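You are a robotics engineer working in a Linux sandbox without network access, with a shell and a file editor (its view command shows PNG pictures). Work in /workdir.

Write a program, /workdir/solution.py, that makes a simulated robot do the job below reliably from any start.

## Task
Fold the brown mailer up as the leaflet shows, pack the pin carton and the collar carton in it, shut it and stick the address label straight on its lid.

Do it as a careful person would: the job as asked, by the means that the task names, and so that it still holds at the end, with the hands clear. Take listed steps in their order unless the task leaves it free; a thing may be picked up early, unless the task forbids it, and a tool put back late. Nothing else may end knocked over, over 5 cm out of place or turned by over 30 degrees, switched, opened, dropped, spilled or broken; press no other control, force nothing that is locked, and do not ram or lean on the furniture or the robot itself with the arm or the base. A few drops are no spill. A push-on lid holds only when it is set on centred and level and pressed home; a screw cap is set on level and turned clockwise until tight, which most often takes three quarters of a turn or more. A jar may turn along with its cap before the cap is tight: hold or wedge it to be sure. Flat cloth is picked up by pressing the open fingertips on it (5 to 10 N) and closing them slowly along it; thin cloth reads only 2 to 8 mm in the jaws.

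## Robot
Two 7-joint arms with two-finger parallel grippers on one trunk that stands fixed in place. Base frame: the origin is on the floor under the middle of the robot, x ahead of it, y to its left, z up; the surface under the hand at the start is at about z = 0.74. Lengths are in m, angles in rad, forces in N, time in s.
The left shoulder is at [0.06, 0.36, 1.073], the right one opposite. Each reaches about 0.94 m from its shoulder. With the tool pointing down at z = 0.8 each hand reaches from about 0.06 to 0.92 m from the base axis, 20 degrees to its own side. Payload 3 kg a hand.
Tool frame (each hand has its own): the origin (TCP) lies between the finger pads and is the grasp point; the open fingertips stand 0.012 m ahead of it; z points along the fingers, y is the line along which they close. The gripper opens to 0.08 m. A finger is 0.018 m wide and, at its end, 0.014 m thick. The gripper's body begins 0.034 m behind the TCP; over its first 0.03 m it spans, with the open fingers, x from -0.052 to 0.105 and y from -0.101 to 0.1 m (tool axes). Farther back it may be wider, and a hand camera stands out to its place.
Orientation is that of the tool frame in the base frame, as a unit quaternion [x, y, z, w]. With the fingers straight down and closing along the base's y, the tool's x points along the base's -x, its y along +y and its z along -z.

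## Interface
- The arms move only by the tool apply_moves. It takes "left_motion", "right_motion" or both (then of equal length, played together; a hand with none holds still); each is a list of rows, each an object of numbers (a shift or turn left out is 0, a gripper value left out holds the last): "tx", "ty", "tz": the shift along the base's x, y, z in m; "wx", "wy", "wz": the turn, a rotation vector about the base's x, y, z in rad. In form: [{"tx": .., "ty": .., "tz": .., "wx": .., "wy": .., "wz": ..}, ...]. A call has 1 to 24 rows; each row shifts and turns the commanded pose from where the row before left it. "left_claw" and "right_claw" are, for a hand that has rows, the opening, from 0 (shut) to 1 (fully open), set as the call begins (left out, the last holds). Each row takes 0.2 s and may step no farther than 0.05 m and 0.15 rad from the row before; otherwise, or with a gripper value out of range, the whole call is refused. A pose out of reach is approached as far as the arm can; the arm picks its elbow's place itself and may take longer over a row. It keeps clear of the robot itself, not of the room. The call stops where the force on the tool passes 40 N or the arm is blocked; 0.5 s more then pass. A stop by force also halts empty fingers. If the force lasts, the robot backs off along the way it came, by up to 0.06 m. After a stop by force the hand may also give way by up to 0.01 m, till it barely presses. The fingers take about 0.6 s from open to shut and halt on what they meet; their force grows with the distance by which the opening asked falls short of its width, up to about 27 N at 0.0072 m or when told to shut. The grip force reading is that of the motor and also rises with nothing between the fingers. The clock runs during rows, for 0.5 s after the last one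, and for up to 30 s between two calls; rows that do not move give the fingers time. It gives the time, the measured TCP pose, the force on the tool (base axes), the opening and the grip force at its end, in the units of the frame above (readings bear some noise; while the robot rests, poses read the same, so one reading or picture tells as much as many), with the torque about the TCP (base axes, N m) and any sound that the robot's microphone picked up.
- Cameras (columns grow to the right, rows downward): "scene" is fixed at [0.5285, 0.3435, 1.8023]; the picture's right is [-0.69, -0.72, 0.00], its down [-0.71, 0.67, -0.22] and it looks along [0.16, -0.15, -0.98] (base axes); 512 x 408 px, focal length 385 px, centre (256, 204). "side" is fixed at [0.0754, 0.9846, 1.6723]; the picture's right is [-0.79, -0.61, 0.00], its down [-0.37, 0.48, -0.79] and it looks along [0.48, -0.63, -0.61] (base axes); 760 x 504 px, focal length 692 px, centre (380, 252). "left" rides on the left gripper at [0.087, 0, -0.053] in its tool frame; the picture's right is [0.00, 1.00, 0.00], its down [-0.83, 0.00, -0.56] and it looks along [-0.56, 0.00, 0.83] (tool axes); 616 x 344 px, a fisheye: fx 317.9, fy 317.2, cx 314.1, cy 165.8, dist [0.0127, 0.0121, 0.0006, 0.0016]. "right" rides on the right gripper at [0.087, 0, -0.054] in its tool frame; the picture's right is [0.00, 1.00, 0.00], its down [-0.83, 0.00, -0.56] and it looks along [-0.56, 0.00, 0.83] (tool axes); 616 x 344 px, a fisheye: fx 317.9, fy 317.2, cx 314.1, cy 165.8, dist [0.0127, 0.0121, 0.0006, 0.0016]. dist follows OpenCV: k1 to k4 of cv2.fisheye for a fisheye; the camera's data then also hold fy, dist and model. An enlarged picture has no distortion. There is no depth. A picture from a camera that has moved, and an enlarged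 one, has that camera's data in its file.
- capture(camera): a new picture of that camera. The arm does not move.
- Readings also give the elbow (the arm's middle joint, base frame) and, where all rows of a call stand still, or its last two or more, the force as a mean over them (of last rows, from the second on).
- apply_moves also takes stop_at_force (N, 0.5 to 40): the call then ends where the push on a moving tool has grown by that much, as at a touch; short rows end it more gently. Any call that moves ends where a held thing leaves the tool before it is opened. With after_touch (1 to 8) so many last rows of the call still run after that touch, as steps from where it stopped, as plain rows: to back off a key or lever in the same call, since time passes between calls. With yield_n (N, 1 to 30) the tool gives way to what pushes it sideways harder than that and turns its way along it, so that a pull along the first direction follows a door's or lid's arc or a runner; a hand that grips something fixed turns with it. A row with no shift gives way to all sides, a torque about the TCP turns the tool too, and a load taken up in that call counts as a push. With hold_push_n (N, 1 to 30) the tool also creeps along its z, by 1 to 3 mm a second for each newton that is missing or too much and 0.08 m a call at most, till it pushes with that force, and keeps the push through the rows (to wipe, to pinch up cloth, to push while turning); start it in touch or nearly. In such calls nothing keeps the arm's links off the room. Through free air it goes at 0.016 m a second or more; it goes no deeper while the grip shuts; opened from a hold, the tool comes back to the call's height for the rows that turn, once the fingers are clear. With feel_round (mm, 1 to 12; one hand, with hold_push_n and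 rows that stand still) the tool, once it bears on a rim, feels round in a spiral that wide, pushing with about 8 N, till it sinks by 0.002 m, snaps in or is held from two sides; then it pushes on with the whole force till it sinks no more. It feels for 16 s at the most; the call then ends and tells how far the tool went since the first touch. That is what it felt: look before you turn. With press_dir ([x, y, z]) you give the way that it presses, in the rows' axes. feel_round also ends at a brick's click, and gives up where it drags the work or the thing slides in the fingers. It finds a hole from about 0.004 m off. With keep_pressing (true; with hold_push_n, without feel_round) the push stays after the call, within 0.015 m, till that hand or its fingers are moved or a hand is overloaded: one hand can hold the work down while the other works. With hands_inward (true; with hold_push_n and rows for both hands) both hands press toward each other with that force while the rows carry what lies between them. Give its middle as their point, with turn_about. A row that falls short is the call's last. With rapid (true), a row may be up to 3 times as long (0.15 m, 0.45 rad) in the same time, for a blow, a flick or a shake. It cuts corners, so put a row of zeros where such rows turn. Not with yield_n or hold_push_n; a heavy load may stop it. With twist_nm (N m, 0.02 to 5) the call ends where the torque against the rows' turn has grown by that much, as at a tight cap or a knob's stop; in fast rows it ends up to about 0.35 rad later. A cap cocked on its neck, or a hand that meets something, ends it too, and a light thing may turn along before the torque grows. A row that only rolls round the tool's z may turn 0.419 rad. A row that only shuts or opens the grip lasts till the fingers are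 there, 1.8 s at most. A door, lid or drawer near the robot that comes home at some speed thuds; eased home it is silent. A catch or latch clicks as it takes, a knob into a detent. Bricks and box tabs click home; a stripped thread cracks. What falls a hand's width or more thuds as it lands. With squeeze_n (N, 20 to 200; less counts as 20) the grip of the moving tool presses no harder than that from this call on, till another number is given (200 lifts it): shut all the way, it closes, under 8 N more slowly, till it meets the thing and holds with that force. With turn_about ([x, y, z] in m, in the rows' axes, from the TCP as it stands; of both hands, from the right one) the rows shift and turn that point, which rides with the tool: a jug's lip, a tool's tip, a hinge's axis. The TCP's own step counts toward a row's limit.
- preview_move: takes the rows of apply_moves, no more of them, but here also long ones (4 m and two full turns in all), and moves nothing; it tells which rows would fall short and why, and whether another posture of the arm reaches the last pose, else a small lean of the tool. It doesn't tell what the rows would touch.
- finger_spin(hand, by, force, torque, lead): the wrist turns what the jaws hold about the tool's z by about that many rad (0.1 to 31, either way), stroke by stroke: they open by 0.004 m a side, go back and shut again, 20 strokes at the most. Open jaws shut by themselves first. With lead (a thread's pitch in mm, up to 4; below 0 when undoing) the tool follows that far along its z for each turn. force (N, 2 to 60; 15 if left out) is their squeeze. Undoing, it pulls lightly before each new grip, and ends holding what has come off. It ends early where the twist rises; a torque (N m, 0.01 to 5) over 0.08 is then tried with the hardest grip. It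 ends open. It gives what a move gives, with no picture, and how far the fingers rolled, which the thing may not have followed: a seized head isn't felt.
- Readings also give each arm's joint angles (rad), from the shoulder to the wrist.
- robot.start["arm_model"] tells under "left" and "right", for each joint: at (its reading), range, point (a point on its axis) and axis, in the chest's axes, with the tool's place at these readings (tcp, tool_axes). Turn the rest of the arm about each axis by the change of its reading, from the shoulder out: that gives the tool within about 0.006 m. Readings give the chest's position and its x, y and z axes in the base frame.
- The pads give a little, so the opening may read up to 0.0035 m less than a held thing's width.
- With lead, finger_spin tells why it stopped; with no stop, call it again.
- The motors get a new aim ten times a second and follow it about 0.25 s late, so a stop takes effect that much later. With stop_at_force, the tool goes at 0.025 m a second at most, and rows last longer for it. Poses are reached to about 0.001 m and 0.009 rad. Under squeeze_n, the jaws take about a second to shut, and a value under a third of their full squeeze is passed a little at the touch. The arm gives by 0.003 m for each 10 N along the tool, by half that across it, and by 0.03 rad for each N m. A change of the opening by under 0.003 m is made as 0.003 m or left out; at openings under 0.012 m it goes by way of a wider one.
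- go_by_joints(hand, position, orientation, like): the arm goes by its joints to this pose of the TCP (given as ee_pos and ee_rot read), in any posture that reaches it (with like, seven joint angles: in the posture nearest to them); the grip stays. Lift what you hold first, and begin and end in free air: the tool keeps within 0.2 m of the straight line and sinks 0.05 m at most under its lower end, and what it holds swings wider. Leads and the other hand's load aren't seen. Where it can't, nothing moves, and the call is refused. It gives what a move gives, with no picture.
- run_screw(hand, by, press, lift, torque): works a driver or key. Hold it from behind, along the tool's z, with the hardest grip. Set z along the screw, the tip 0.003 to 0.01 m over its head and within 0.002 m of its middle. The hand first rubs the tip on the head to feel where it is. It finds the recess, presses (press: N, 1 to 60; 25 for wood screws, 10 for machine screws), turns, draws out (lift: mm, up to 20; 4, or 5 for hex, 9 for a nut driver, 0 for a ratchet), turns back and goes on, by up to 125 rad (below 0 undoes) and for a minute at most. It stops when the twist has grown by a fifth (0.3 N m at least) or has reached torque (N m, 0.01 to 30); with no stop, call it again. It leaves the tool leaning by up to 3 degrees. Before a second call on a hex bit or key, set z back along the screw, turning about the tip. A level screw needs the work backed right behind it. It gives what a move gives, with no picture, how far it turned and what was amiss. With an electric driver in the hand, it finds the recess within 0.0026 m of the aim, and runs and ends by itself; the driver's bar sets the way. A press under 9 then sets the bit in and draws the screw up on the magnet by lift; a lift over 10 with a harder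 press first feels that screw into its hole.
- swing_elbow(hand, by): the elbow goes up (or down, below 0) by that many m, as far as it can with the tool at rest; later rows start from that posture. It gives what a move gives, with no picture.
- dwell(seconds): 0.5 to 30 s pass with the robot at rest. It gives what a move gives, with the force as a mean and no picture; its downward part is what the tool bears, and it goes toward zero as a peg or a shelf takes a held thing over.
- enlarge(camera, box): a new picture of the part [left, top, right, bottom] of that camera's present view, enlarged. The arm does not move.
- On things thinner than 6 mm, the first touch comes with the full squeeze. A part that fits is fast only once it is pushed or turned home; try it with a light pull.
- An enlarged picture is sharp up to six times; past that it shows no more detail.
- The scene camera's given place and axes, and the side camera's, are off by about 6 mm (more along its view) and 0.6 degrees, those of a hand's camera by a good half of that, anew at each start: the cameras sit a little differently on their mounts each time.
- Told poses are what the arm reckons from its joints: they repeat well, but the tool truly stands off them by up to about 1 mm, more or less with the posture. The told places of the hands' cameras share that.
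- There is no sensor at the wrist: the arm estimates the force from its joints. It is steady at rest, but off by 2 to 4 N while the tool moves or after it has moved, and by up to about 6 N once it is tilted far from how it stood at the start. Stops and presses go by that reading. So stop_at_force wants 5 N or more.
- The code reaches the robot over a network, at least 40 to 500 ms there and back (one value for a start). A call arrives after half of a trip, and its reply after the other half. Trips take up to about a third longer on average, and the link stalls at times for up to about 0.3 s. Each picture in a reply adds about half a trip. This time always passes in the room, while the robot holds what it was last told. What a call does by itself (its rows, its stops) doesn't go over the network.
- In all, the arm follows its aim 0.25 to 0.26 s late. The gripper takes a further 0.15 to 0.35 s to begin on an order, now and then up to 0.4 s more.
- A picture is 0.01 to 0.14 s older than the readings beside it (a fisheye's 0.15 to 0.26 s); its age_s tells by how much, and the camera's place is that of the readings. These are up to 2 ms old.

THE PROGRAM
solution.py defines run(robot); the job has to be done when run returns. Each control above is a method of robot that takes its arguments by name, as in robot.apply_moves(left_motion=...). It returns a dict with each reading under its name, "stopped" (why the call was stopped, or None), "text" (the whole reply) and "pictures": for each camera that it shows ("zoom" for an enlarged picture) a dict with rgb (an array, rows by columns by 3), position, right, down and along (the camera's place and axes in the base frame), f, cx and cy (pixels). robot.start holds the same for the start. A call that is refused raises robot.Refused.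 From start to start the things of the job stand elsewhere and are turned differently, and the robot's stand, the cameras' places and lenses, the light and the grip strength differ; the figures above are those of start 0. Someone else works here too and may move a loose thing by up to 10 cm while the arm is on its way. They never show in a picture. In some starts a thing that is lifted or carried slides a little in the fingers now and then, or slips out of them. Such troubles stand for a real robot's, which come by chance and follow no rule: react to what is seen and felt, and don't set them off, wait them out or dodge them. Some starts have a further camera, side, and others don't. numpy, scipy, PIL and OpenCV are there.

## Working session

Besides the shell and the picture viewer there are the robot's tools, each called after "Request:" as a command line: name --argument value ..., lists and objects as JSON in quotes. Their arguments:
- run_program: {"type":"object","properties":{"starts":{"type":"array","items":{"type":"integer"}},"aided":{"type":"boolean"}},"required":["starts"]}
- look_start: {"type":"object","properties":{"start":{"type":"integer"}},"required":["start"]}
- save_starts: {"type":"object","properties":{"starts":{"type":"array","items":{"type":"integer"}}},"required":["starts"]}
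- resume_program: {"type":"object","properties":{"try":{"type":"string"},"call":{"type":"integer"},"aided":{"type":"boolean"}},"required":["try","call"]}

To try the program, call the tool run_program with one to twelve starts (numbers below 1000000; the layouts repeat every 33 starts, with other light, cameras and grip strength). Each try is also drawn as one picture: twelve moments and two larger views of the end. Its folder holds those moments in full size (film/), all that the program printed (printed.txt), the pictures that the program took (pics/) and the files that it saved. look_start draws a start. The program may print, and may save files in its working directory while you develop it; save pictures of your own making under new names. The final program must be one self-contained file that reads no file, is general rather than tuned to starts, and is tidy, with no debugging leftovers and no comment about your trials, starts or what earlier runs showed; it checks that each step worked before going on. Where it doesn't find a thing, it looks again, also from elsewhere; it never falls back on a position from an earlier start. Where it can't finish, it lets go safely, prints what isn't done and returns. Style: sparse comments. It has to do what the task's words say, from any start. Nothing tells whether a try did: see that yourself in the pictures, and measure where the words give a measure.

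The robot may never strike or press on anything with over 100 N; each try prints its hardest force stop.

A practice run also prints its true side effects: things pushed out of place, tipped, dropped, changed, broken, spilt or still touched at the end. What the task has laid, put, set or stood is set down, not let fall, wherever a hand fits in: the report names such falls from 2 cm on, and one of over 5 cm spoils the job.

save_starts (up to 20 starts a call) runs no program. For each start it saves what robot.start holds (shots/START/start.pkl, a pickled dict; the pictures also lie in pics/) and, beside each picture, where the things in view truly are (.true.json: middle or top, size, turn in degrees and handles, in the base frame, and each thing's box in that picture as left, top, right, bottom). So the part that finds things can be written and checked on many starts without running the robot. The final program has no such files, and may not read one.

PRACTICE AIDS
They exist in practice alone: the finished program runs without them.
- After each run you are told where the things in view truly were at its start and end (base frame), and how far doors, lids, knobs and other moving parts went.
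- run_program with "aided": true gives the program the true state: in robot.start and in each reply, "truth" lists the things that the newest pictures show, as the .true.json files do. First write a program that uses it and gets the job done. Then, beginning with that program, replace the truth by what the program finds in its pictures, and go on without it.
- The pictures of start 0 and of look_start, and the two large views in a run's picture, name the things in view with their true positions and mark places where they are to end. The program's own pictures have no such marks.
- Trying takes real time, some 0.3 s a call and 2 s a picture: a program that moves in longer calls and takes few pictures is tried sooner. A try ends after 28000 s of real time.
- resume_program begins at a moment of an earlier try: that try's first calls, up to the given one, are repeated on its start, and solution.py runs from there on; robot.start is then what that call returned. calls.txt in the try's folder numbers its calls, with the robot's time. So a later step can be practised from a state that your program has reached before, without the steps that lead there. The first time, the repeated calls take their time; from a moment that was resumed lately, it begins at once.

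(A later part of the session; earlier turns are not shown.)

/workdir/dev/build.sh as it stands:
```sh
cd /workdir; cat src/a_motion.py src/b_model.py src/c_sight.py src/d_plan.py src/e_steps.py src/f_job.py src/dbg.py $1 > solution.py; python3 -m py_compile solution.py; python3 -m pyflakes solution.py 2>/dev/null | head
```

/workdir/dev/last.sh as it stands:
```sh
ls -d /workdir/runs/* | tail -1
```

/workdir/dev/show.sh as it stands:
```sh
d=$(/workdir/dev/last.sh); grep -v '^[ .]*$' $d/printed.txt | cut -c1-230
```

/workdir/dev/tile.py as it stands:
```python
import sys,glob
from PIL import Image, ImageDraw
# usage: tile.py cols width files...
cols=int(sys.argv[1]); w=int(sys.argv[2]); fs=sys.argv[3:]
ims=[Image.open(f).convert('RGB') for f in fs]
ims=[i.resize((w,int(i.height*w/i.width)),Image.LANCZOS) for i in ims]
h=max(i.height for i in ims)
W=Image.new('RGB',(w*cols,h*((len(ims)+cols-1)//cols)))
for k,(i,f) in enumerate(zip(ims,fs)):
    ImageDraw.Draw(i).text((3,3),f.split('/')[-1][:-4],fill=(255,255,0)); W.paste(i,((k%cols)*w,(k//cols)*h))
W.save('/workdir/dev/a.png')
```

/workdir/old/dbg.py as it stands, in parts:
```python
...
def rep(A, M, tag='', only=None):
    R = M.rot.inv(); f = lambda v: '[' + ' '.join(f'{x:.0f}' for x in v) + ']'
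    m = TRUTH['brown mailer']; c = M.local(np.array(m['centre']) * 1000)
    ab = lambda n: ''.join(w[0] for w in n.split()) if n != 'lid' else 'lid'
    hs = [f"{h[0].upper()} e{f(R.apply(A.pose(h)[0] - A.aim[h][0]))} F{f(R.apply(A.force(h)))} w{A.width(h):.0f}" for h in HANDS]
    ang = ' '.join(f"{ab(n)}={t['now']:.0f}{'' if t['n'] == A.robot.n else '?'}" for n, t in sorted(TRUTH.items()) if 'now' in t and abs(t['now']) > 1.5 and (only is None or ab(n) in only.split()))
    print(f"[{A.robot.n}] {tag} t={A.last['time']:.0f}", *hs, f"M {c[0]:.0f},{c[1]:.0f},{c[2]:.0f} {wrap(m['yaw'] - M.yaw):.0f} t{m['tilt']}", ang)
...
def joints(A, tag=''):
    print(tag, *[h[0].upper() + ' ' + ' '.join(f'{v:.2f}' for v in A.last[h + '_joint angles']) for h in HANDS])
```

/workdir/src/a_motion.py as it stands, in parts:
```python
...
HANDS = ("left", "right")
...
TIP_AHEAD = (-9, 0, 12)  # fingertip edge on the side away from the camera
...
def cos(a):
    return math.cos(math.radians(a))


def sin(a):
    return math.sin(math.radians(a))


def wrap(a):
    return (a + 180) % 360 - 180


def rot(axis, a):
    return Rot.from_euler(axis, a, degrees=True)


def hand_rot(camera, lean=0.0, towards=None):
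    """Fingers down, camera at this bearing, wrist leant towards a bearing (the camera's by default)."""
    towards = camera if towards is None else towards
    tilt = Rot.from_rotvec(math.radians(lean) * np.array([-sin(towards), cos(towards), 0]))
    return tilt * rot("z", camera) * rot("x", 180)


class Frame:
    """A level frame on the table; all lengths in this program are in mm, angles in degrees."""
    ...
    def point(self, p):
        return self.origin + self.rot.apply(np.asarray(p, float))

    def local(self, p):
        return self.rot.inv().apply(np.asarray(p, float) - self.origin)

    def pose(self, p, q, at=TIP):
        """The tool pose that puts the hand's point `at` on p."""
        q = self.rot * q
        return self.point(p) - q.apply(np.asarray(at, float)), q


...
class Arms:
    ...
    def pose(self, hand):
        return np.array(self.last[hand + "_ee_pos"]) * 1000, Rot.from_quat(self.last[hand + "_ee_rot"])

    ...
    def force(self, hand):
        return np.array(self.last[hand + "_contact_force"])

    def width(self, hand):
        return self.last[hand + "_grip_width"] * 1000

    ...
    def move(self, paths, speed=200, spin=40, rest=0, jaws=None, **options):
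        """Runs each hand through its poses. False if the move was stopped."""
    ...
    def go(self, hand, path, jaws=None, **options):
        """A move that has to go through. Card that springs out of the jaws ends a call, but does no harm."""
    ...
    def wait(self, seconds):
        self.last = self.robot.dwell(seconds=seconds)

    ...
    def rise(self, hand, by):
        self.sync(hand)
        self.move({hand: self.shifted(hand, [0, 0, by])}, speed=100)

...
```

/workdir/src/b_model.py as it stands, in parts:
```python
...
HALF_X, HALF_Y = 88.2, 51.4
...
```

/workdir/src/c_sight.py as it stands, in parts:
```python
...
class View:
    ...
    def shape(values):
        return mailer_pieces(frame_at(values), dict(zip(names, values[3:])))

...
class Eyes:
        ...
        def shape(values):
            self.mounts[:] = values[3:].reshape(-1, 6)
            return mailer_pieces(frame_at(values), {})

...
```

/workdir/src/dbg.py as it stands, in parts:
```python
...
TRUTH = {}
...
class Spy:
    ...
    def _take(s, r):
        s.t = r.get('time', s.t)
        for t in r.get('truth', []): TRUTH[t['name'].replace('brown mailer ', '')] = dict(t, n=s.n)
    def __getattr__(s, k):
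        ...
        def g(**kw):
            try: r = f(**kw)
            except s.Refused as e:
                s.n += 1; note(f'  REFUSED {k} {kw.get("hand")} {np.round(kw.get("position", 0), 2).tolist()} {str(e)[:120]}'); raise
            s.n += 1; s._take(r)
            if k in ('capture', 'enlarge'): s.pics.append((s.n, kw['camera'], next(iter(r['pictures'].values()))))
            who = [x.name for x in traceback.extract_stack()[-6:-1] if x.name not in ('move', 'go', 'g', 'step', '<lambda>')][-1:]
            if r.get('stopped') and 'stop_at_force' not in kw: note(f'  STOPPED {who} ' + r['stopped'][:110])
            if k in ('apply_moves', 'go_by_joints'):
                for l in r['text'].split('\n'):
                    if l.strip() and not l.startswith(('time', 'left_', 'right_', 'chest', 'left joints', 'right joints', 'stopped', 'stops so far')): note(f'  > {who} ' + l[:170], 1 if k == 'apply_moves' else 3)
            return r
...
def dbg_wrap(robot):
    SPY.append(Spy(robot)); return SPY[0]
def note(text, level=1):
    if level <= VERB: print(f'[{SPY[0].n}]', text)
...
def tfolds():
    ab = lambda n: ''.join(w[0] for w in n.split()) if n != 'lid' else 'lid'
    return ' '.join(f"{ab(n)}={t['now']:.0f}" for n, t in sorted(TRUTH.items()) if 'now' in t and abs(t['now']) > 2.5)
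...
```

View /workdir/runs/040_start8/film.png

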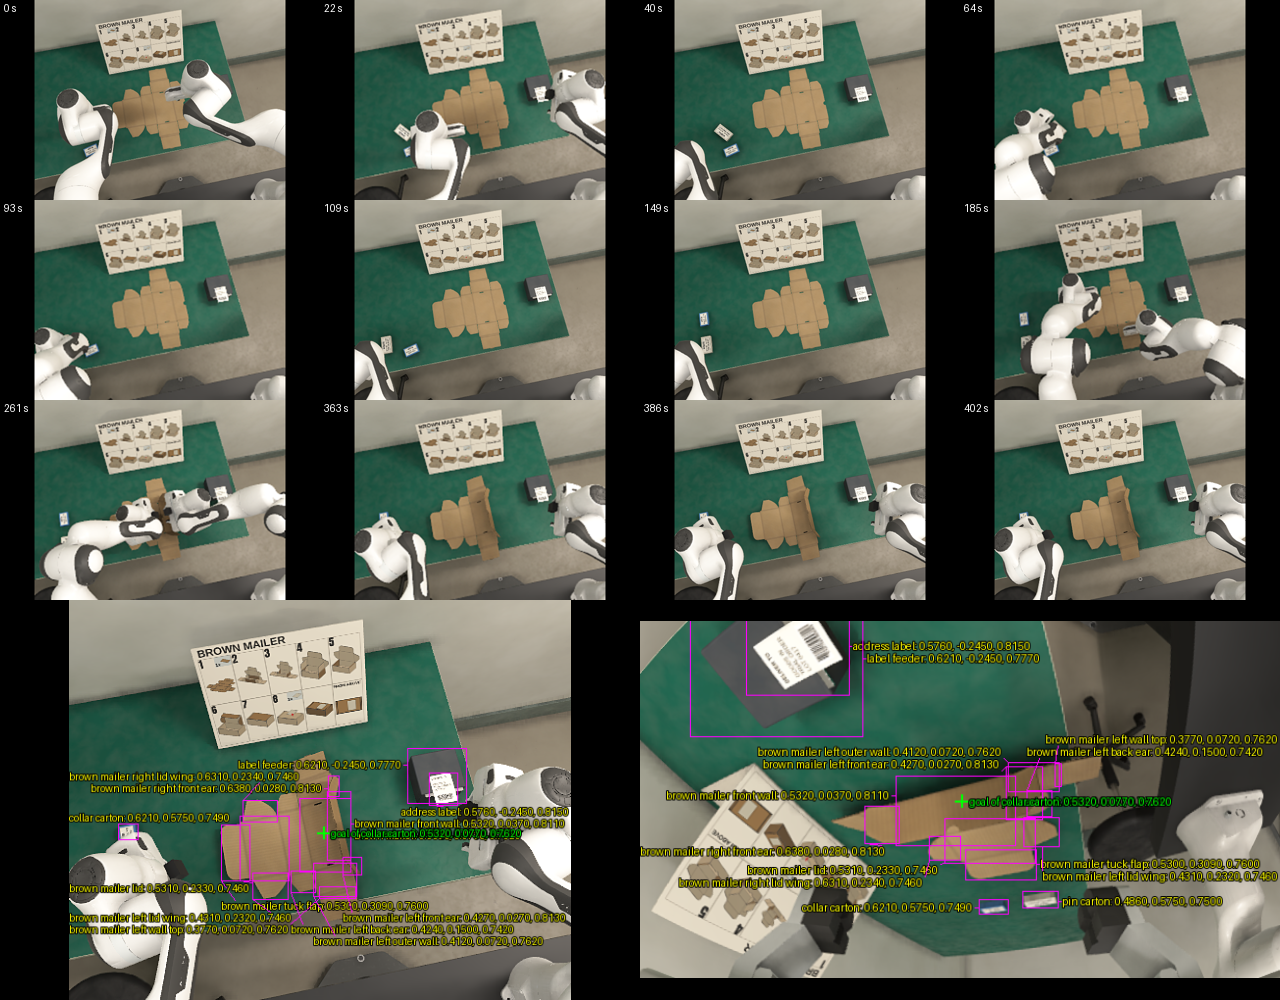

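```bash
cd /workdir; sed -n '26,34p;150,160p' runs/040_start8/calls.txt | cut -c1-260; grep -n "def fold_back" -A42 old/w*.py | cut -c1-220; sed -n '/^def run/,$p' runs/021_start8/solution.py | head -40
```

```text
26 45.2 s capture
27 49.4 s go_by_joints
28 51.9 s apply_moves
29 52.3 s capture
30 54.8 s apply_moves
31 57.1 s apply_moves
32 61.9 s apply_moves
33 64.2 s apply_moves
34 66.4 s apply_moves
150 313.6 s apply_moves
151 318.7 s apply_moves
152 321.4 s apply_moves
153 324.1 s apply_moves
154 328.4 s apply_moves
155 332.3 s dwell
156 338.1 s apply_moves
157 339.9 s apply_moves
158 342.2 s apply_moves
159 344.4 s apply_moves
160 346.7 s apply_moves
old/w1.py:45:def fold_back(A, M):
old/w1.py-46-    def pose_at(out, z, lean):
old/w1.py-47-        return M.pose([0, out, z], hand_rot(90, lean), TIP_AHEAD)
old/w1.py-48-
old/w1.py-49-    def behind(a):
old/w1.py-50-        r, lean = 52, np.interp(a, [90, 150], [50, 35])
old/w1.py-51-        return pose_at(51.4 + r * cos(a) + 1.5 * sin(a), 1.5 + r * sin(a) - 1.5 * cos(a), lean)
old/w1.py-52-
old/w1.py-53-    hold = lambda z: M.pose([-156, 0, z], hand_rot(180, 30), TIP_BEHIND)
old/w1.py-54-    A.move({"left": pose_at(280, 100, 0), "right": hold(130)}, jaws={"left": 40, "right": 70})
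old/w1.py-55-    A.move({"right": hold(8)}); A.touch_down("right", 10); A.press("right", 30); rep(A, M, 'hold')
old/w1.py-56-    lift_edge(A, "left", M, 214.2, 55.8, pose_at)
old/w1.py-57-    swing = [pose_at(*p) for p in ((242, 49, 35), (220, 101, 40), (168, 156, 45), (116, 181, 45))]
old/w1.py-58-    A.move({"left": swing}, speed=70); A.wait(3); rep(A, M, 'swing', 'bw lid tf')
old/w1.py-59-    A.move({"left": [pose_at(170, 158, 45), pose_at(225, 120, 45), pose_at(245, 100, 45)]}, speed=70); rep(A, M, 'let go', 'bw lid tf')
old/w1.py-60-    for y, z, lean in ((240, 47, 45), (185, 28, 45), (150, 28, 45), (120, 30, 46), (95, 38, 50), (70, 50, 52)):
old/w1.py-61-        A.move({"left": pose_at(y, z, lean)}, speed=60); rep(A, M, f'{y},{z}', 'bw lid tf')
old/w1.py-62-    A.move({"left": [behind(a) for a in range(80, 141, 10)]}, speed=40); rep(A, M, '140')
old/w1.py-63-    A.move({"left": [behind(a) for a in range(144, 157, 3)]}, speed=15); A.wait(4); rep(A, M, '164')
old/w1.py-64-    zoom(A, 'side', M.point([0, 0, 50]), 250, 'z0')
old/w1.py-65-    A.move({"left": [behind(a) for a in range(150, 69, -10)]}, speed=40); rep(A, M, 'back')
old/w1.py-66-    A.move({"left": [pose_at(170, 70, 45), pose_at(200, 150, 0)]})
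old/w1.py-67-    A.rise("right", 100); rep(A, M, 'free')
old/w1.py-68-    zoom(A, 'side', M.point([0, 0, 50]), 250, 'z1')
old/w1.py-69-
old/w1.py-70-
def run(robot):
    A = Arms(Spy(robot)); M = true_frame()
    fold_front(A, true_frame())
    fold_back(A, true_frame())
    done()
```

```bash
cd /workdir; sed -n '1,44p' old/w1.py; grep -v '^[ .]*$' runs/021_start8/printed.txt | cut -c1-200; grep -n "def hand_rot" -A6 old/a_motion.py
```

```text
def lift_edge(A, hand, M, hinge, length, pose_at):
    """Raises a flat panel by friction on its cut edge, then gets the fingertips under it.

    pose_at(out, z, lean) is the pose with the fingertips' edge that far out from the box's middle.
    """
    def on_arc(r, a, z0):
        return pose_at(hinge + r * cos(a), z0 + r * sin(a), 0)

    def under(a, lean, depth, overlap):
        r = length - overlap
        return pose_at(hinge + r * cos(a) - depth * sin(lean), 1.5 + r * sin(a) - depth * cos(lean), lean)

    A.move({hand: pose_at(hinge + length + 6, 6, 0)}, speed=100, rest=1)
    A.sync(hand)
    A.touch_down(hand, 12)
    z0 = M.local(A.at(hand))[2] + 0.3
    A.move({hand: on_arc(length + 4, 0, z0)}, speed=10)
    A.move({hand: on_arc(length - 5, 0, z0)}, speed=10, rest=1); rep(A, M, f'push z0={z0:.1f}')
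    A.move({hand: [on_arc(length - 5, a, z0) for a in range(7, 43, 7)]}, speed=15, rest=3); rep(A, M, 'up')
    A.move({hand: [on_arc(length + 20, 42, z0), pose_at(hinge + length + 10, 25, 15), under(12, 15, 9, -8)]}, speed=50); rep(A, M, 'off')
    A.move({hand: [under(12, 15, 9, 3), under(20, 25, 10, 3), under(30, 30, 12, 2), under(38, 30, 15, 1)]}, speed=20); rep(A, M, 'under')


def fold_front(A, M):
    def pose_at(out, z, lean):
        return M.pose([0, -out, z], hand_rot(-90, lean), TIP_AHEAD)

    def behind(a):
        r, lean = 50, np.interp(a, [30, 60, 90, 150], [30, 45, 50, 35])
        return pose_at(51.4 + r * cos(a) + 1.5 * sin(a), 1.5 + r * sin(a) - 1.5 * cos(a), lean)

    hold = lambda z: M.pose([0, 44, z], hand_rot(90, 30), TIP_BEHIND)
    A.move({"left": hold(100), "right": pose_at(125, 100, 0)}, jaws={"left": 60, "right": 48})
    A.move({"left": hold(8)}); A.touch_down("left", 10); A.press("left"); rep(A, M, 'hold')
    lift_edge(A, "right", M, 51.4, 62.6, pose_at)
    A.move({"right": [behind(a) for a in range(40, 141, 10)]}, speed=40); rep(A, M, '140')
    A.move({"right": [behind(a) for a in range(144, 157, 3)]}, speed=15); A.wait(4); rep(A, M, '164')
    A.move({"right": [behind(a) for a in range(150, 69, -10)]}, speed=40); rep(A, M, 'back')
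    A.move({"right": [pose_at(100, 60, 40), pose_at(110, 130, 0)]})
    A.rise("left", 100); rep(A, M, 'free')


[4] hold t=38 L e[0 0 -1] F[-7 0 24] w60 R e[-1 0 2] F[0 -2 -1] w48 M 0,0,1 0 t0 
[8] push z0=0.8 t=46 L e[0 0 -1] F[-7 1 24] w60 R e[1 -5 -0] F[-1 -12 3] w49 M 0,0,1 0 t0 
[9] up t=51 L e[1 1 -1] F[-5 2 26] w60 R e[1 -6 1] F[0 -14 6] w48 M 1,0,1 0 t0 fw=39
[10] off t=54 L e[1 1 -1] F[-5 1 27] w60 R e[0 -0 -1] F[1 -2 1] w48 M 1,1,1 0 t0 fw=15
[11] under t=57 L e[1 1 -1] F[-5 2 26] w60 R e[0 -1 -1] F[-0 -5 -0] w48 M 1,1,2 0 t0 fw=37
[12] 140 t=61 L e[1 1 -1] F[-5 4 27] w60 R e[1 -1 1] F[0 -8 4] w48 M 1,1,1 0 t0 fw=138 lfe=-5 rfe=-5
[14] 164 t=68 L e[1 2 -1] F[-4 4 25] w60 R e[1 -3 5] F[-4 -13 15] w48 M 1,1,1 0 t0 fw=150 lfe=-41 rfe=-41
[15] back t=73 L e[1 2 -1] F[-5 3 26] w60 R e[0 1 -1] F[-1 1 2] w48 M 1,1,1 0 t0 fw=88 lfe=-19 rfe=-19
[17] free t=77 L e[0 0 0] F[-0 -0 -1] w60 R e[0 -0 -1] F[-0 -1 -0] w48 M 1,1,1 0 t0 fw=88 lfe=-19 rfe=-19
[21] hold t=87 L e[-1 -1 1] F[-0 1 -2] w40 R e[-0 0 -1] F[-6 -11 31] w71 M 0,0,2 0 t0 fw=88 lfe=-19 rfe=-19?
[25] push z0=0.7 t=94 L e[0 5 1] F[2 12 -3] w40 R e[0 1 -1] F[-5 -10 30] w71 M 0,0,2 0 t0 fw=88 lfe=-19 rfe=-19?
[26] up t=99 L e[0 5 2] F[3 11 3] w39 R e[0 1 -1] F[-5 -10 30] w71 M 0,-2,2 0 t0 fw=88 lfe=-19 rfe=-19? tf=38
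[27] off t=102 L e[-1 0 -0] F[-1 0 -1] w40 R e[0 1 -1] F[-5 -10 30] w71 M 0,-2,2 0 t0 fw=88 lfe=-19 rfe=-19? tf=16
[28] under t=105 L e[-0 1 1] F[-0 6 -0] w40 R e[0 1 -1] F[-5 -9 30] w71 M 0,-2,2 0 t0 fw=88 lfe=-19 lid=3 rfe=-19? tf=31
[30] swing t=113 L e[-1 -0 0] F[-1 0 0] w40 R e[0 1 -1] F[-5 -9 30] w71 M 1,-1,2 0 t0 bw=59 lid=11 tf=22
[31] let go t=116 L e[-1 -0 -0] F[-1 1 1] w40 R e[0 1 -0] F[-5 -9 30] w71 M 1,-1,2 0 t0 bw=28 tf=17
[32] 240,47 t=118 L e[-1 0 -0] F[-1 -0 1] w40 R e[0 1 -0] F[-4 -8 29] w71 M 1,-1,2 0 t0 bw=28 tf=17
[33] 185,28 t=120 L e[-2 1 1] F[-2 2 3] w40 R e[0 1 -0] F[-4 -8 30] w71 M 1,-1,2 0 t0 bw=33 tf=17
[34] 150,28 t=122 L e[-1 0 1] F[-1 3 4] w40 R e[0 1 -0] F[-5 -9 30] w71 M 1,-1,2 0 t0 bw=41 lid=3 tf=17
[35] 120,30 t=123 L e[-1 0 2] F[-3 3 2] w40 R e[0 1 -0] F[-5 -7 29] w71 M 1,-1,2 0 t0 bw=50 lid=4 tf=17
[36] 95,38 t=125 L e[-2 -1 1] F[-3 0 4] w40 R e[0 1 -0] F[-5 -7 29] w71 M 1,-1,2 0 t0 bw=59 lid=5 tf=17
[37] 70,50 t=126 L e[-1 0 -0] F[-2 2 -1] w40 R e[0 1 -0] F[-4 -7 29] w71 M 1,-1,3 0 t0 bw=70 lid=5 tf=17
[38] 140 t=130 L e[-1 2 2] F[-2 5 4] w40 R e[0 1 -0] F[-4 -8 30] w71 M 1,-1,1 0 t0 bw=136 fw=88 lfe=-19 rfe=-19? tf=17?
[40] 164 t=137 L e[-1 3 6] F[-8 8 18] w40 R e[0 1 -0] F[-4 -7 29] w71 M 1,-1,1 0 t0 bw=148 fw=86 lbe=-28 lfe=-19 rbe=-28 rfe=-19? tf=17?
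[43] back t=143 L e[-2 -0 -0] F[-1 0 -2] w40 R e[0 1 -0] F[-4 -7 29] w71 M 1,-1,2 0 t0 bw=87 fw=86 lbe=-13 lfe=-19 rbe=-13 rfe=-19? tf=17?
[45] free t=148 L e[-1 -0 0] F[-1 0 0] w40 R e[0 0 0] F[-3 -1 1] w70 M 1,-1,2 0 t0 bw=87 fw=86 lbe=-13 lfe=-19 rbe=-13? rfe=-19? tf=17
39:def hand_rot(camera, lean=0.0, towards=None):
40-    """Fingers down, camera at this bearing, wrist leant towards a bearing (the camera's by default)."""
41-    towards = camera if towards is None else towards
42-    tilt = Rot.from_rotvec(math.radians(lean) * np.array([-sin(towards), cos(towards), 0]))
43-    return tilt * rot("z", camera) * rot("x", 180)
44-
45-
```

```bash
cd /workdir; cat >> src/dbg.py <<'EOF'
def rep(A, M, tag=''):
    R = M.rot.inv(); f = lambda v: '[' + ' '.join(f'{x:.0f}' for x in v) + ']'
    hs = [f"{h[0].upper()} e{f(R.apply(A.pose(h)[0] - A.aim[h][0]))} F{f(R.apply(A.force(h)))} w{A.width(h):.0f}" for h in HANDS]
    m = TRUTH['brown mailer']; c = M.local(np.array(m['centre']) * 1000)
    note(f"{tag} {' '.join(hs)} M {f(c)} {wrap(m['yaw'] - M.yaw):.0f} t{m['tilt']} {tfolds()}")
def snap(A, cam, name):
    p = A.robot.capture(camera=cam)['pictures'][cam]; Image.fromarray(p['rgb']).save(name + '.png'); return p
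CAMS = {}
def zoom(A, cam, pt, half, name):
    if cam not in CAMS: CAMS[cam] = A.robot.capture(camera=cam)['pictures'][cam]
    p = CAMS[cam]; d = np.asarray(pt) / 1000 - p['position']; z = d @ p['along']
    u = p['cx'] + p['f'] * (d @ p['right']) / z; v = p['cy'] + p['f'] * (d @ p['down']) / z; h = half / 1000 * p['f'] / z
    H, W = p['rgb'].shape[:2]
    r = A.robot.enlarge(camera=cam, box=[int(max(0, u - h)), int(max(0, v - h * H / W)), int(min(W, u + h)), int(min(H, v + h * H / W))])
    Image.fromarray(r['pictures']['zoom']['rgb']).save(name + '.png')
def done(): print('.\n' * 2 + ' ' * 3000)
def joints(A, tag=''):
    print(tag, *[h[0].upper() + ' ' + ' '.join(f'{v:.2f}' for v in A.last[h + '_joint angles']) for h in HANDS])
EOF
cat > dev/x.py <<'EOF'
def run(robot):
    A = Arms(dbg_wrap(robot)); box = Frame(531, 72, 740, 0.5)
    def pose_at(out, z, lean): return box.pose([0, out, z], hand_rot(90, lean), TIP_AHEAD)
    joints(A)
    for i, p in enumerate(((170, 158, 45), (225, 120, 45), (245, 100, 45), (240, 47, 45), (185, 28, 45), (165, 28, 45), (150, 29, 45), (135, 29, 45), (120, 30, 46))):
        ok = A.move({'left': pose_at(*p)}, speed=60); rep(A, box, str(p))
        if i in (3, 4, 6) or not ok: zoom(A, 'side', box.point([0, 200, 50]), 250, f'z{i}')
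        if not ok: break
    joints(A)
    done()
EOF
bash dev/build.sh dev/x.py
```

```text
(no output)
```

Request:
resume_program --try "040_start8" --call 155 --aided true

```text
start 8: the program ran to its end; ended at 347 s after 10 calls; force stops 1, the hardest at 40 N; side effects: pk box flap is still touched; pk box left roll is still touched; picture: runs/041_start8/film.png
truly, at the start (base frame, m): brown mailer middle [0.588, 0.051, 0.741], turned -1.0 degrees; pin carton middle [0.532, 0.484, 0.75], turned -138.0 degrees; brown mailer inside top [0.588, 0.055, 0.743], turned -1.0 degrees; collar carton middle [0.434, 0.456, 0.749], turned 104.0 degrees; address label middle [0.576, -0.245, 0.815], turned -90.0 degrees; brown mailer left front ear middle [0.479, -0.029, 0.741], turned to -0.0 degrees (shut 90.0, open 0.0); brown mailer tuck flap middle [0.592, 0.293, 0.741], turned to -0.0 degrees (shut 90.0, open 0.0); brown mailer front wall middle [0.587, -0.031, 0.741], turned to 0.0 degrees (shut 90.0, open 0.0); brown mailer left outer wall middle [0.468, 0.053, 0.741], turned to -0.0 degrees (shut 90.0, open 0.0); brown mailer left wall top middle [0.433, 0.054, 0.741], turned to -0.0 degrees (shut 90.0, open 0.0); brown mailer left lid wing middle [0.49, 0.217, 0.741], turned to 0.0 degrees (shut 90.0, open 0.0); brown mailer lid middle [0.59, 0.216, 0.741], turned to -0.0 degrees (shut 90.0, open 0.0); brown mailer left inner wall middle [0.399, 0.054, 0.741], turned to -0.0 degrees (shut 90.0, open 0.0); brown mailer right front ear middle [0.694, -0.032, 0.741], turned to -0.0 degrees (shut 90.0, open 0.0); brown mailer left back ear middle [0.482, 0.134, 0.741], turned to 0.0 degrees (shut 90.0, open 0.0); label feeder middle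 [0.621, -0.245, 0.777], turned -90.0 degrees
truly, at the end (base frame, m): brown mailer middle [0.532, 0.069, 0.742], turned 1.0 degrees; pin carton middle [0.486, 0.575, 0.75], turned 180.0 degrees; brown mailer inside top [0.532, 0.073, 0.743], turned 1.0 degrees; collar carton middle [0.621, 0.575, 0.749], turned -180.0 degrees; address label middle [0.576, -0.245, 0.815], turned -90.0 degrees; brown mailer left wall top middle [0.377, 0.067, 0.741], turned to -0.2 degrees (shut 90.0, open 0.0); brown mailer left inner wall middle [0.343, 0.066, 0.742], turned to 1.1 degrees (shut 90.0, open 0.0); brown mailer left outer wall middle [0.412, 0.067, 0.742], turned to -0.0 degrees (shut 90.0, open 0.0); brown mailer lid middle [0.53, 0.214, 0.805], turned to 7.5 degrees (shut 90.0, open 0.0); brown mailer left front ear middle [0.427, 0.006, 0.771], turned to -24.8 degrees (shut 90.0, open 0.0); brown mailer tuck flap middle [0.529, 0.269, 0.859], turned to 17.6 degrees (shut 90.0, open 0.0); brown mailer left back ear middle [0.423, 0.145, 0.757], turned to 0.4 degrees (shut 90.0, open 0.0); brown mailer left lid wing middle [0.43, 0.212, 0.805], turned to 0.1 degrees (shut 90.0, open 0.0); brown mailer back wall middle [0.531, 0.148, 0.758], turned to 30.7 degrees (shut 90.0, open 0.0); brown mailer right lid wing middle [0.63, 0.215, 0.805], turned to 0.1 degrees (shut 90.0, open 0.0); brown mailer right back ear middle [0.638, 0.148, 0.757], turned to 0.1 degrees (shut 90.0, open 0.0)
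truly, parts that move: brown mailer left front ear turns from 90 (shut) to 0 (open) degrees: -0 at the start, -52.5 to -0 on the way, -24.8 at the end; brown mailer tuck flap turns from 90 (shut) to 0 (open) degrees: -0 at the start, -0 to 38.1 on the way, 17.6 at the end; brown mailer front wall turns from 90 (shut) to 0 (open) degrees: 0 at the start, 0 to 153.4 on the way, 88.8 at the end; brown mailer left outer wall turns from 90 (shut) to 0 (open) degrees: -0 at the start, -0.5 to 0.4 on the way, -0 at the end; brown mailer left wall top turns from 90 (shut) to 0 (open) degrees: -0 at the start, -0.5 to 0.2 on the way, -0.2 at the end; brown mailer left lid wing turns from 90 (shut) to 0 (open) degrees: 0 at the start, 0 to 0.1 on the way, 0.1 at the end; brown mailer lid turns from 90 (shut) to 0 (open) degrees: -0 at the start, -0.1 to 18 on the way, 7.5 at the end; brown mailer left inner wall turns from 90 (shut) to 0 (open) degrees: -0 at the start, -0 to 1.1 on the way, 1.1 at the end
```

```bash
cd /workdir; bash dev/show.sh; d=$(dev/last.sh); python3 dev/tile.py 2 500 $d/z*.png
```

```text
 L -1.21 0.43 1.36 2.48 0.70 0.56 -2.04 R 1.81 0.79 -0.76 2.37 -0.21 -0.04 1.46
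[1] (170, 158, 45) L e[-0 -0 -0] F[-2 -0 -1] w40 R e[0 0 0] F[-3 -7 30] w70 M [1 -2 2] 0 t0 bw=41 fw=89 lfe=-25 lid=11 tf=20
[2] (225, 120, 45) L e[-0 0 0] F[0 -0 1] w40 R e[0 0 0] F[-3 -7 29] w70 M [1 -2 2] 0 t0 bw=26 fw=89 lfe=-25 lid=7 tf=18
[3] (245, 100, 45) L e[-0 -0 -1] F[-1 -2 0] w40 R e[0 0 0] F[-3 -6 29] w70 M [1 -2 2] 0 t0 bw=25 fw=89 lfe=-25 lid=6 tf=18
[4] (240, 47, 45) L e[-1 -0 -1] F[-1 -2 -1] w40 R e[0 0 0] F[-3 -7 30] w70 M [1 -2 2] 0 t0 bw=25 fw=89 lfe=-25 lid=6 tf=18
[7] (185, 28, 45) L e[-1 1 1] F[-3 3 8] w40 R e[0 0 0] F[-1 -5 27] w70 M [1 -1 2] 0 t0 bw=29 fw=89 lfe=-25 lid=7 tf=18
[9]   STOPPED ['run'] stopped in row 2 (left hand): the force on the tool passed its limit at 40 N (the readings are from after the 
[9] (165, 28, 45) L e[0 0 0] F[-0 0 -0] w40 R e[-0 0 0] F[-1 -0 2] w69 M [1 -3 2] 0 t0 bw=30 fw=89 lfe=-25 lid=8 tf=18
 L -0.95 0.80 0.90 2.40 0.45 0.36 -2.17 R 1.81 0.78 -0.76 2.37 -0.20 -0.04 1.46
```

View /workdir/dev/a.png

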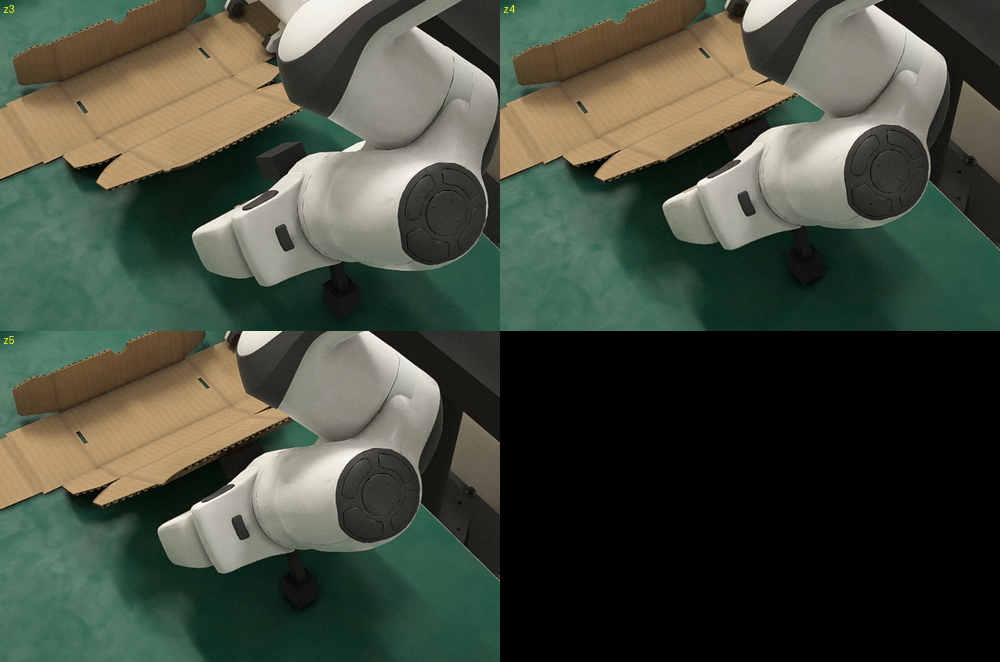

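```bash
cd /workdir; cat > dev/x.py <<'EOF'
def run(robot):
    A = Arms(dbg_wrap(robot)); box = Frame(531, 72, 740, 0.5)
    def pose_at(out, z, lean): return box.pose([0, out, z], hand_rot(90, lean), TIP_AHEAD)
    def behind(a):
        lean = np.interp(a, [90, 150], [50, 35])
        return pose_at(HALF_Y + 52 * cos(a) + 1.5 * sin(a), 1.5 + 52 * sin(a) - 1.5 * cos(a), lean)
    for i, p in enumerate(((108, 160, 45), (101, 140, 45), (94, 120, 46), (87, 100, 47), (80, 80, 48), (75, 65, 50), (70, 50, 52))):
        ok = A.move({'left': pose_at(*p)}, speed=60); rep(A, box, str(p))
        if not ok: break
    A.go('left', [behind(a) for a in range(80, 141, 10)], speed=40); rep(A, box, '140')
    A.go('left', [behind(a) for a in range(144, 157, 3)], speed=15); A.wait(4); rep(A, box, '156')
    A.go('left', [behind(a) for a in range(150, 69, -10)], speed=40); rep(A, box, 'back')
    A.go("left", [pose_at(170, 70, 45), pose_at(200, 150, 0)]); A.rise('right', 100); rep(A, box, 'free')
    joints(A)
    done()
EOF
bash dev/build.sh dev/x.py
```

```text
(no output)
```

Request:
resume_program --try "040_start8" --call 155 --aided true

```text
start 8: the program crashed; ended at 346 s after 8 calls; force stops 1, the hardest at 41 N; side effects: pk box lid is still touched; pk box left roll is still touched; picture: runs/042_start8/film.png
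truly, at the start (base frame, m): brown mailer middle [0.588, 0.051, 0.741], turned -1.0 degrees; pin carton middle [0.532, 0.484, 0.75], turned -138.0 degrees; brown mailer inside top [0.588, 0.055, 0.743], turned -1.0 degrees; collar carton middle [0.434, 0.456, 0.749], turned 104.0 degrees; address label middle [0.576, -0.245, 0.815], turned -90.0 degrees; brown mailer left front ear middle [0.479, -0.029, 0.741], turned to -0.0 degrees (shut 90.0, open 0.0); brown mailer tuck flap middle [0.592, 0.293, 0.741], turned to -0.0 degrees (shut 90.0, open 0.0); brown mailer front wall middle [0.587, -0.031, 0.741], turned to 0.0 degrees (shut 90.0, open 0.0); brown mailer left outer wall middle [0.468, 0.053, 0.741], turned to -0.0 degrees (shut 90.0, open 0.0); brown mailer left wall top middle [0.433, 0.054, 0.741], turned to -0.0 degrees (shut 90.0, open 0.0); brown mailer left lid wing middle [0.49, 0.217, 0.741], turned to 0.0 degrees (shut 90.0, open 0.0); brown mailer lid middle [0.59, 0.216, 0.741], turned to -0.0 degrees (shut 90.0, open 0.0); brown mailer left inner wall middle [0.399, 0.054, 0.741], turned to -0.0 degrees (shut 90.0, open 0.0); brown mailer right front ear middle [0.694, -0.032, 0.741], turned to -0.0 degrees (shut 90.0, open 0.0); brown mailer left back ear middle [0.482, 0.134, 0.741], turned to 0.0 degrees (shut 90.0, open 0.0); label feeder middle [0.621, -0.245, 0.777], turned -90.0 degrees
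truly, at the end (base frame, m): brown mailer middle [0.532, 0.07, 0.741], turned 0.0 degrees; pin carton middle [0.486, 0.575, 0.75], turned 180.0 degrees; brown mailer inside top [0.532, 0.074, 0.743], turned 0.0 degrees; collar carton middle [0.621, 0.575, 0.749], turned -180.0 degrees; address label middle [0.576, -0.245, 0.815], turned -90.0 degrees; brown mailer left wall top middle [0.378, 0.068, 0.741], turned to -0.3 degrees (shut 90.0, open 0.0); brown mailer lid middle [0.532, 0.12, 0.782], turned to 139.6 degrees (shut 90.0, open 0.0); brown mailer left inner wall middle [0.344, 0.068, 0.742], turned to 1.1 degrees (shut 90.0, open 0.0); brown mailer left outer wall middle [0.412, 0.069, 0.741], turned to 0.0 degrees (shut 90.0, open 0.0); brown mailer back wall middle [0.532, 0.146, 0.762], turned to 39.3 degrees (shut 90.0, open 0.0); brown mailer tuck flap middle [0.533, 0.043, 0.777], turned to 13.6 degrees (shut 90.0, open 0.0); brown mailer left lid wing middle [0.432, 0.119, 0.787], turned to -11.3 degrees (shut 90.0, open 0.0); brown mailer left front ear middle [0.427, 0.001, 0.768], turned to -24.4 degrees (shut 90.0, open 0.0); brown mailer left back ear middle [0.424, 0.143, 0.761], turned to 0.4 degrees (shut 90.0, open 0.0); brown mailer right lid wing middle [0.632, 0.121, 0.785], turned to -7.0 degrees (shut 90.0, open 0.0); brown mailer front wall middle [0.533, 0.01, 0.772], turned to 75.3 degrees (shut 90.0, open 0.0)
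truly, parts that move: brown mailer left front ear turns from 90 (shut) to 0 (open) degrees: -0 at the start, -24.8 to -0 on the way, -24.4 at the end; brown mailer tuck flap turns from 90 (shut) to 0 (open) degrees: -0 at the start, -0 to 24.4 on the way, 13.6 at the end; brown mailer front wall turns from 90 (shut) to 0 (open) degrees: 0 at the start, 0 to 88.8 on the way, 75.3 at the end; brown mailer left outer wall turns from 90 (shut) to 0 (open) degrees: -0 at the start, -0.4 to -0 on the way, 0 at the end; brown mailer left wall top turns from 90 (shut) to 0 (open) degrees: -0 at the start, -0.6 to -0 on the way, -0.3 at the end; brown mailer left lid wing turns from 90 (shut) to 0 (open) degrees: 0 at the start, -11.3 to 0.1 on the way, -11.3 at the end; brown mailer lid turns from 90 (shut) to 0 (open) degrees: -0 at the start, -0 to 139.6 on the way, 139.6 at the end; brown mailer left inner wall turns from 90 (shut) to 0 (open) degrees: -0 at the start, -0 to 1.1 on the way, 1.1 at the end
[1] (108, 160, 45) L e[-0 1 1] F[-0 2 3] w40 R e[0 0 0] F[-2 -5 28] w70 M [1 -2 2] 0 t0 bw=58 fw=89 lfe=-25 lid=18 tf=20
[2] (101, 140, 45) L e[1 1 1] F[-2 3 5] w40 R e[0 0 0] F[-3 -6 29] w70 M [1 -2 1] 0 t0 bw=39 fw=89 lfe=-25 lid=50 tf=18
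[3] (94, 120, 46) L e[-0 0 1] F[1 2 5] w40 R e[0 0 0] F[-3 -6 29] w70 M [1 -2 1] 0 t0 bw=19 fw=89 lfe=-25 lid=80 tf=18
[4] (87, 100, 47) L e[-0 -0 0] F[-1 -0 2] w40 R e[0 0 0] F[-3 -6 29] w70 M [1 -2 2] 0 t0 bw=40 fw=89 lfe=-25 lid=62 tf=17
[5] (80, 80, 48) L e[-0 0 1] F[-1 1 3] w40 R e[0 0 0] F[-3 -6 29] w70 M [1 -2 1] 0 t0 bw=39 fw=89 lfe=-25 lid=78 tf=17
[6] (75, 65, 50) L e[0 2 1] F[-2 3 5] w40 R e[0 0 0] F[-3 -5 29] w70 M [1 -2 1] 0 t0 bw=32 fw=89 lfe=-25 lid=102 tf=17
[7] (70, 50, 52) L e[0 4 2] F[-1 7 9] w40 R e[0 0 0] F[-3 -6 30] w70 M [1 -2 1] 0 t0 bw=27 fw=89 lfe=-25 lid=136 tf=17
[8]   STOPPED ['run'] stopped in row 13 (left hand): the force on the tool passed its limit at 41 N (the readings are from after the
Traceback (most recent call last):
  File "solution.py", line 1567, in run
    A.go('left', [behind(a) for a in range(80, 141, 10)], speed=40); rep(A, box, '140')
    ~~~~^^^^^^^^^^^^^^^^^^^^^^^^^^^^^^^^^^^^^^^^^^^^^^^^^^^^^^^^^^^
  File "solution.py", line 228, in go
    raise Mishap(f"the {hand} hand was stopped")
<run_path>.Mishap: the left hand was stopped
```

```bash
cd /workdir; bash dev/show.sh; ls runs/040_start8/pics | head -30 | tr '\n' ' '; ls runs/040_start8/pics | wc -l
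```

```text
[1] (108, 160, 45) L e[-0 1 1] F[-0 2 3] w40 R e[0 0 0] F[-2 -5 28] w70 M [1 -2 2] 0 t0 bw=58 fw=89 lfe=-25 lid=18 tf=20
[2] (101, 140, 45) L e[1 1 1] F[-2 3 5] w40 R e[0 0 0] F[-3 -6 29] w70 M [1 -2 1] 0 t0 bw=39 fw=89 lfe=-25 lid=50 tf=18
[3] (94, 120, 46) L e[-0 0 1] F[1 2 5] w40 R e[0 0 0] F[-3 -6 29] w70 M [1 -2 1] 0 t0 bw=19 fw=89 lfe=-25 lid=80 tf=18
[4] (87, 100, 47) L e[-0 -0 0] F[-1 -0 2] w40 R e[0 0 0] F[-3 -6 29] w70 M [1 -2 2] 0 t0 bw=40 fw=89 lfe=-25 lid=62 tf=17
[5] (80, 80, 48) L e[-0 0 1] F[-1 1 3] w40 R e[0 0 0] F[-3 -6 29] w70 M [1 -2 1] 0 t0 bw=39 fw=89 lfe=-25 lid=78 tf=17
[6] (75, 65, 50) L e[0 2 1] F[-2 3 5] w40 R e[0 0 0] F[-3 -5 29] w70 M [1 -2 1] 0 t0 bw=32 fw=89 lfe=-25 lid=102 tf=17
[7] (70, 50, 52) L e[0 4 2] F[-1 7 9] w40 R e[0 0 0] F[-3 -6 30] w70 M [1 -2 1] 0 t0 bw=27 fw=89 lfe=-25 lid=136 tf=17
[8]   STOPPED ['run'] stopped in row 13 (left hand): the force on the tool passed its limit at 41 N (the readings are from after the
Traceback (most recent call last):
  File "solution.py", line 1567, in run
    A.go('left', [behind(a) for a in range(80, 141, 10)], speed=40); rep(A, box, '140')
    ~~~~^^^^^^^^^^^^^^^^^^^^^^^^^^^^^^^^^^^^^^^^^^^^^^^^^^^^^^^^^^^
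  File "solution.py", line 228, in go
    raise Mishap(f"the {hand} hand was stopped")
<run_path>.Mishap: the left hand was stopped
000_left.json 000_left.png 000_right.json 000_right.png 000_scene.json 000_scene.png 000_side.json 000_side.png 001_scene.json 001_scene.png 005_scene.json 005_scene.png 006_scene.json 006_scene.png 011_zoom.json 011_zoom.png 012_left.json 012_left.png 013_right.json 013_right.png 019_zoom.json 019_zoom.png 020_left.json 020_left.png 021_right.json 021_right.png 027_left.json 027_left.png 028_right.json 028_right.png 122
```

```bash
cd /workdir; cat > dev/x.py <<'EOF'
def run(robot):
    A = Arms(dbg_wrap(robot)); box = Frame(531, 72, 740, 0.5)
    def pose_at(out, z, lean): return box.pose([0, out, z], hand_rot(90, lean), TIP_AHEAD)
    def behind(a):
        lean = np.interp(a, [90, 150], [50, 35])
        return pose_at(HALF_Y + 52 * cos(a) + 1.5 * sin(a), 1.5 + 52 * sin(a) - 1.5 * cos(a), lean)
    for a, r, lean in ((14, 194, 35), (30, 186, 40), (45, 187, 45), (58, 192, 45), (70, 198, 45), (80, 203, 45)):
        A.move({'left': pose_at(HALF_Y + r * cos(a), r * sin(a), lean)}, speed=60); rep(A, box, f'{a}')
    A.wait(3); rep(A, box, 'held')
    for i, p in enumerate(((150, 185, 45), (215, 160, 45), (250, 110, 45), (240, 36, 42), (185, 35, 42), (150, 36, 43), (120, 38, 44), (95, 44, 46), (72, 50, 49))):
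        ok = A.move({'left': pose_at(*p)}, speed=60); rep(A, box, str(p))
        if not ok: return done()
    A.go('left', [behind(a) for a in range(80, 141, 10)], speed=40); rep(A, box, '140')
    A.go('left', [behind(a) for a in range(144, 157, 3)], speed=15); A.wait(4); rep(A, box, '156')
    A.go('left', [behind(a) for a in range(150, 69, -10)], speed=40); rep(A, box, 'back')
    A.go("left", [pose_at(170, 70, 45), pose_at(200, 150, 0)]); A.rise('right', 100); rep(A, box, 'free')
    joints(A)
    done()
EOF
bash dev/build.sh dev/x.py
```

```text
(no output)
```

Request:
resume_program --try "040_start8" --call 153 --aided true

```text
start 8: the program ran to its end; ended at 376 s after 22 calls; force stops 0; side effects: none; picture: runs/043_start8/film.png
truly, at the start (base frame, m): brown mailer middle [0.588, 0.051, 0.741], turned -1.0 degrees; pin carton middle [0.532, 0.484, 0.75], turned -138.0 degrees; brown mailer inside top [0.588, 0.055, 0.743], turned -1.0 degrees; collar carton middle [0.434, 0.456, 0.749], turned 104.0 degrees; address label middle [0.576, -0.245, 0.815], turned -90.0 degrees; brown mailer left front ear middle [0.479, -0.029, 0.741], turned to -0.0 degrees (shut 90.0, open 0.0); brown mailer tuck flap middle [0.592, 0.293, 0.741], turned to -0.0 degrees (shut 90.0, open 0.0); brown mailer front wall middle [0.587, -0.031, 0.741], turned to 0.0 degrees (shut 90.0, open 0.0); brown mailer left outer wall middle [0.468, 0.053, 0.741], turned to -0.0 degrees (shut 90.0, open 0.0); brown mailer left wall top middle [0.433, 0.054, 0.741], turned to -0.0 degrees (shut 90.0, open 0.0); brown mailer left lid wing middle [0.49, 0.217, 0.741], turned to 0.0 degrees (shut 90.0, open 0.0); brown mailer lid middle [0.59, 0.216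, 0.741], turned to -0.0 degrees (shut 90.0, open 0.0); brown mailer left inner wall middle [0.399, 0.054, 0.741], turned to -0.0 degrees (shut 90.0, open 0.0); brown mailer right front ear middle [0.694, -0.032, 0.741], turned to -0.0 degrees (shut 90.0, open 0.0); brown mailer left back ear middle [0.482, 0.134, 0.741], turned to 0.0 degrees (shut 90.0, open 0.0); label feeder middle [0.621, -0.245, 0.777], turned -90.0 degrees
truly, at the end (base frame, m): brown mailer middle [0.532, 0.07, 0.742], turned 0.0 degrees; pin carton middle [0.486, 0.575, 0.75], turned 180.0 degrees; brown mailer inside top [0.532, 0.074, 0.743], turned 0.0 degrees; collar carton middle [0.621, 0.575, 0.749], turned -180.0 degrees; address label middle [0.576, -0.245, 0.815], turned -90.0 degrees; brown mailer left lid wing middle [0.432, 0.126, 0.854], turned to 0.1 degrees (shut 90.0, open 0.0); brown mailer left wall top middle [0.377, 0.069, 0.742], turned to -0.6 degrees (shut 90.0, open 0.0); brown mailer left back ear middle [0.425, 0.128, 0.771], turned to -16.1 degrees (shut 90.0, open 0.0); brown mailer left inner wall middle [0.343, 0.068, 0.742], turned to 1.3 degrees (shut 90.0, open 0.0); brown mailer left outer wall middle [0.412, 0.069, 0.742], turned to -0.0 degrees (shut 90.0, open 0.0); brown mailer left front ear middle [0.427, 0.003, 0.77], turned to -24.8 degrees (shut 90.0, open 0.0); brown mailer lid middle [0.532, 0.127, 0.854], turned to -0.4 degrees (shut 90.0, open 0.0); brown mailer tuck flap middle [0.532, 0.122, 0.931], turned to 19.2 degrees (shut 90.0, open 0.0); brown mailer back wall middle [0.532, 0.123, 0.773], turned to 87.4 degrees (shut 90.0, open 0.0); brown mailer front wall middle [0.533, 0.013, 0.772], turned to 80.9 degrees (shut 90.0, open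 0.0); brown mailer right lid wing middle [0.632, 0.128, 0.854], turned to 0.1 degrees (shut 90.0, open 0.0)
truly, parts that move: brown mailer left front ear turns from 90 (shut) to 0 (open) degrees: -0 at the start, -52.5 to -0 on the way, -24.8 at the end; brown mailer tuck flap turns from 90 (shut) to 0 (open) degrees: -0 at the start, -0 to 41.7 on the way, 19.2 at the end; brown mailer front wall turns from 90 (shut) to 0 (open) degrees: 0 at the start, 0 to 153.4 on the way, 80.9 at the end; brown mailer left outer wall turns from 90 (shut) to 0 (open) degrees: -0 at the start, -2.6 to 0.4 on the way, -0 at the end; brown mailer left wall top turns from 90 (shut) to 0 (open) degrees: -0 at the start, -0.6 to 1.6 on the way, -0.6 at the end; brown mailer left lid wing turns from 90 (shut) to 0 (open) degrees: 0 at the start, 0 to 0.1 on the way, 0.1 at the end; brown mailer lid turns from 90 (shut) to 0 (open) degrees: -0 at the start, -1.9 to 13.8 on the way, -0.4 at the end; brown mailer left inner wall turns from 90 (shut) to 0 (open) degrees: -0 at the start, -0 to 1.3 on the way, 1.3 at the end
```

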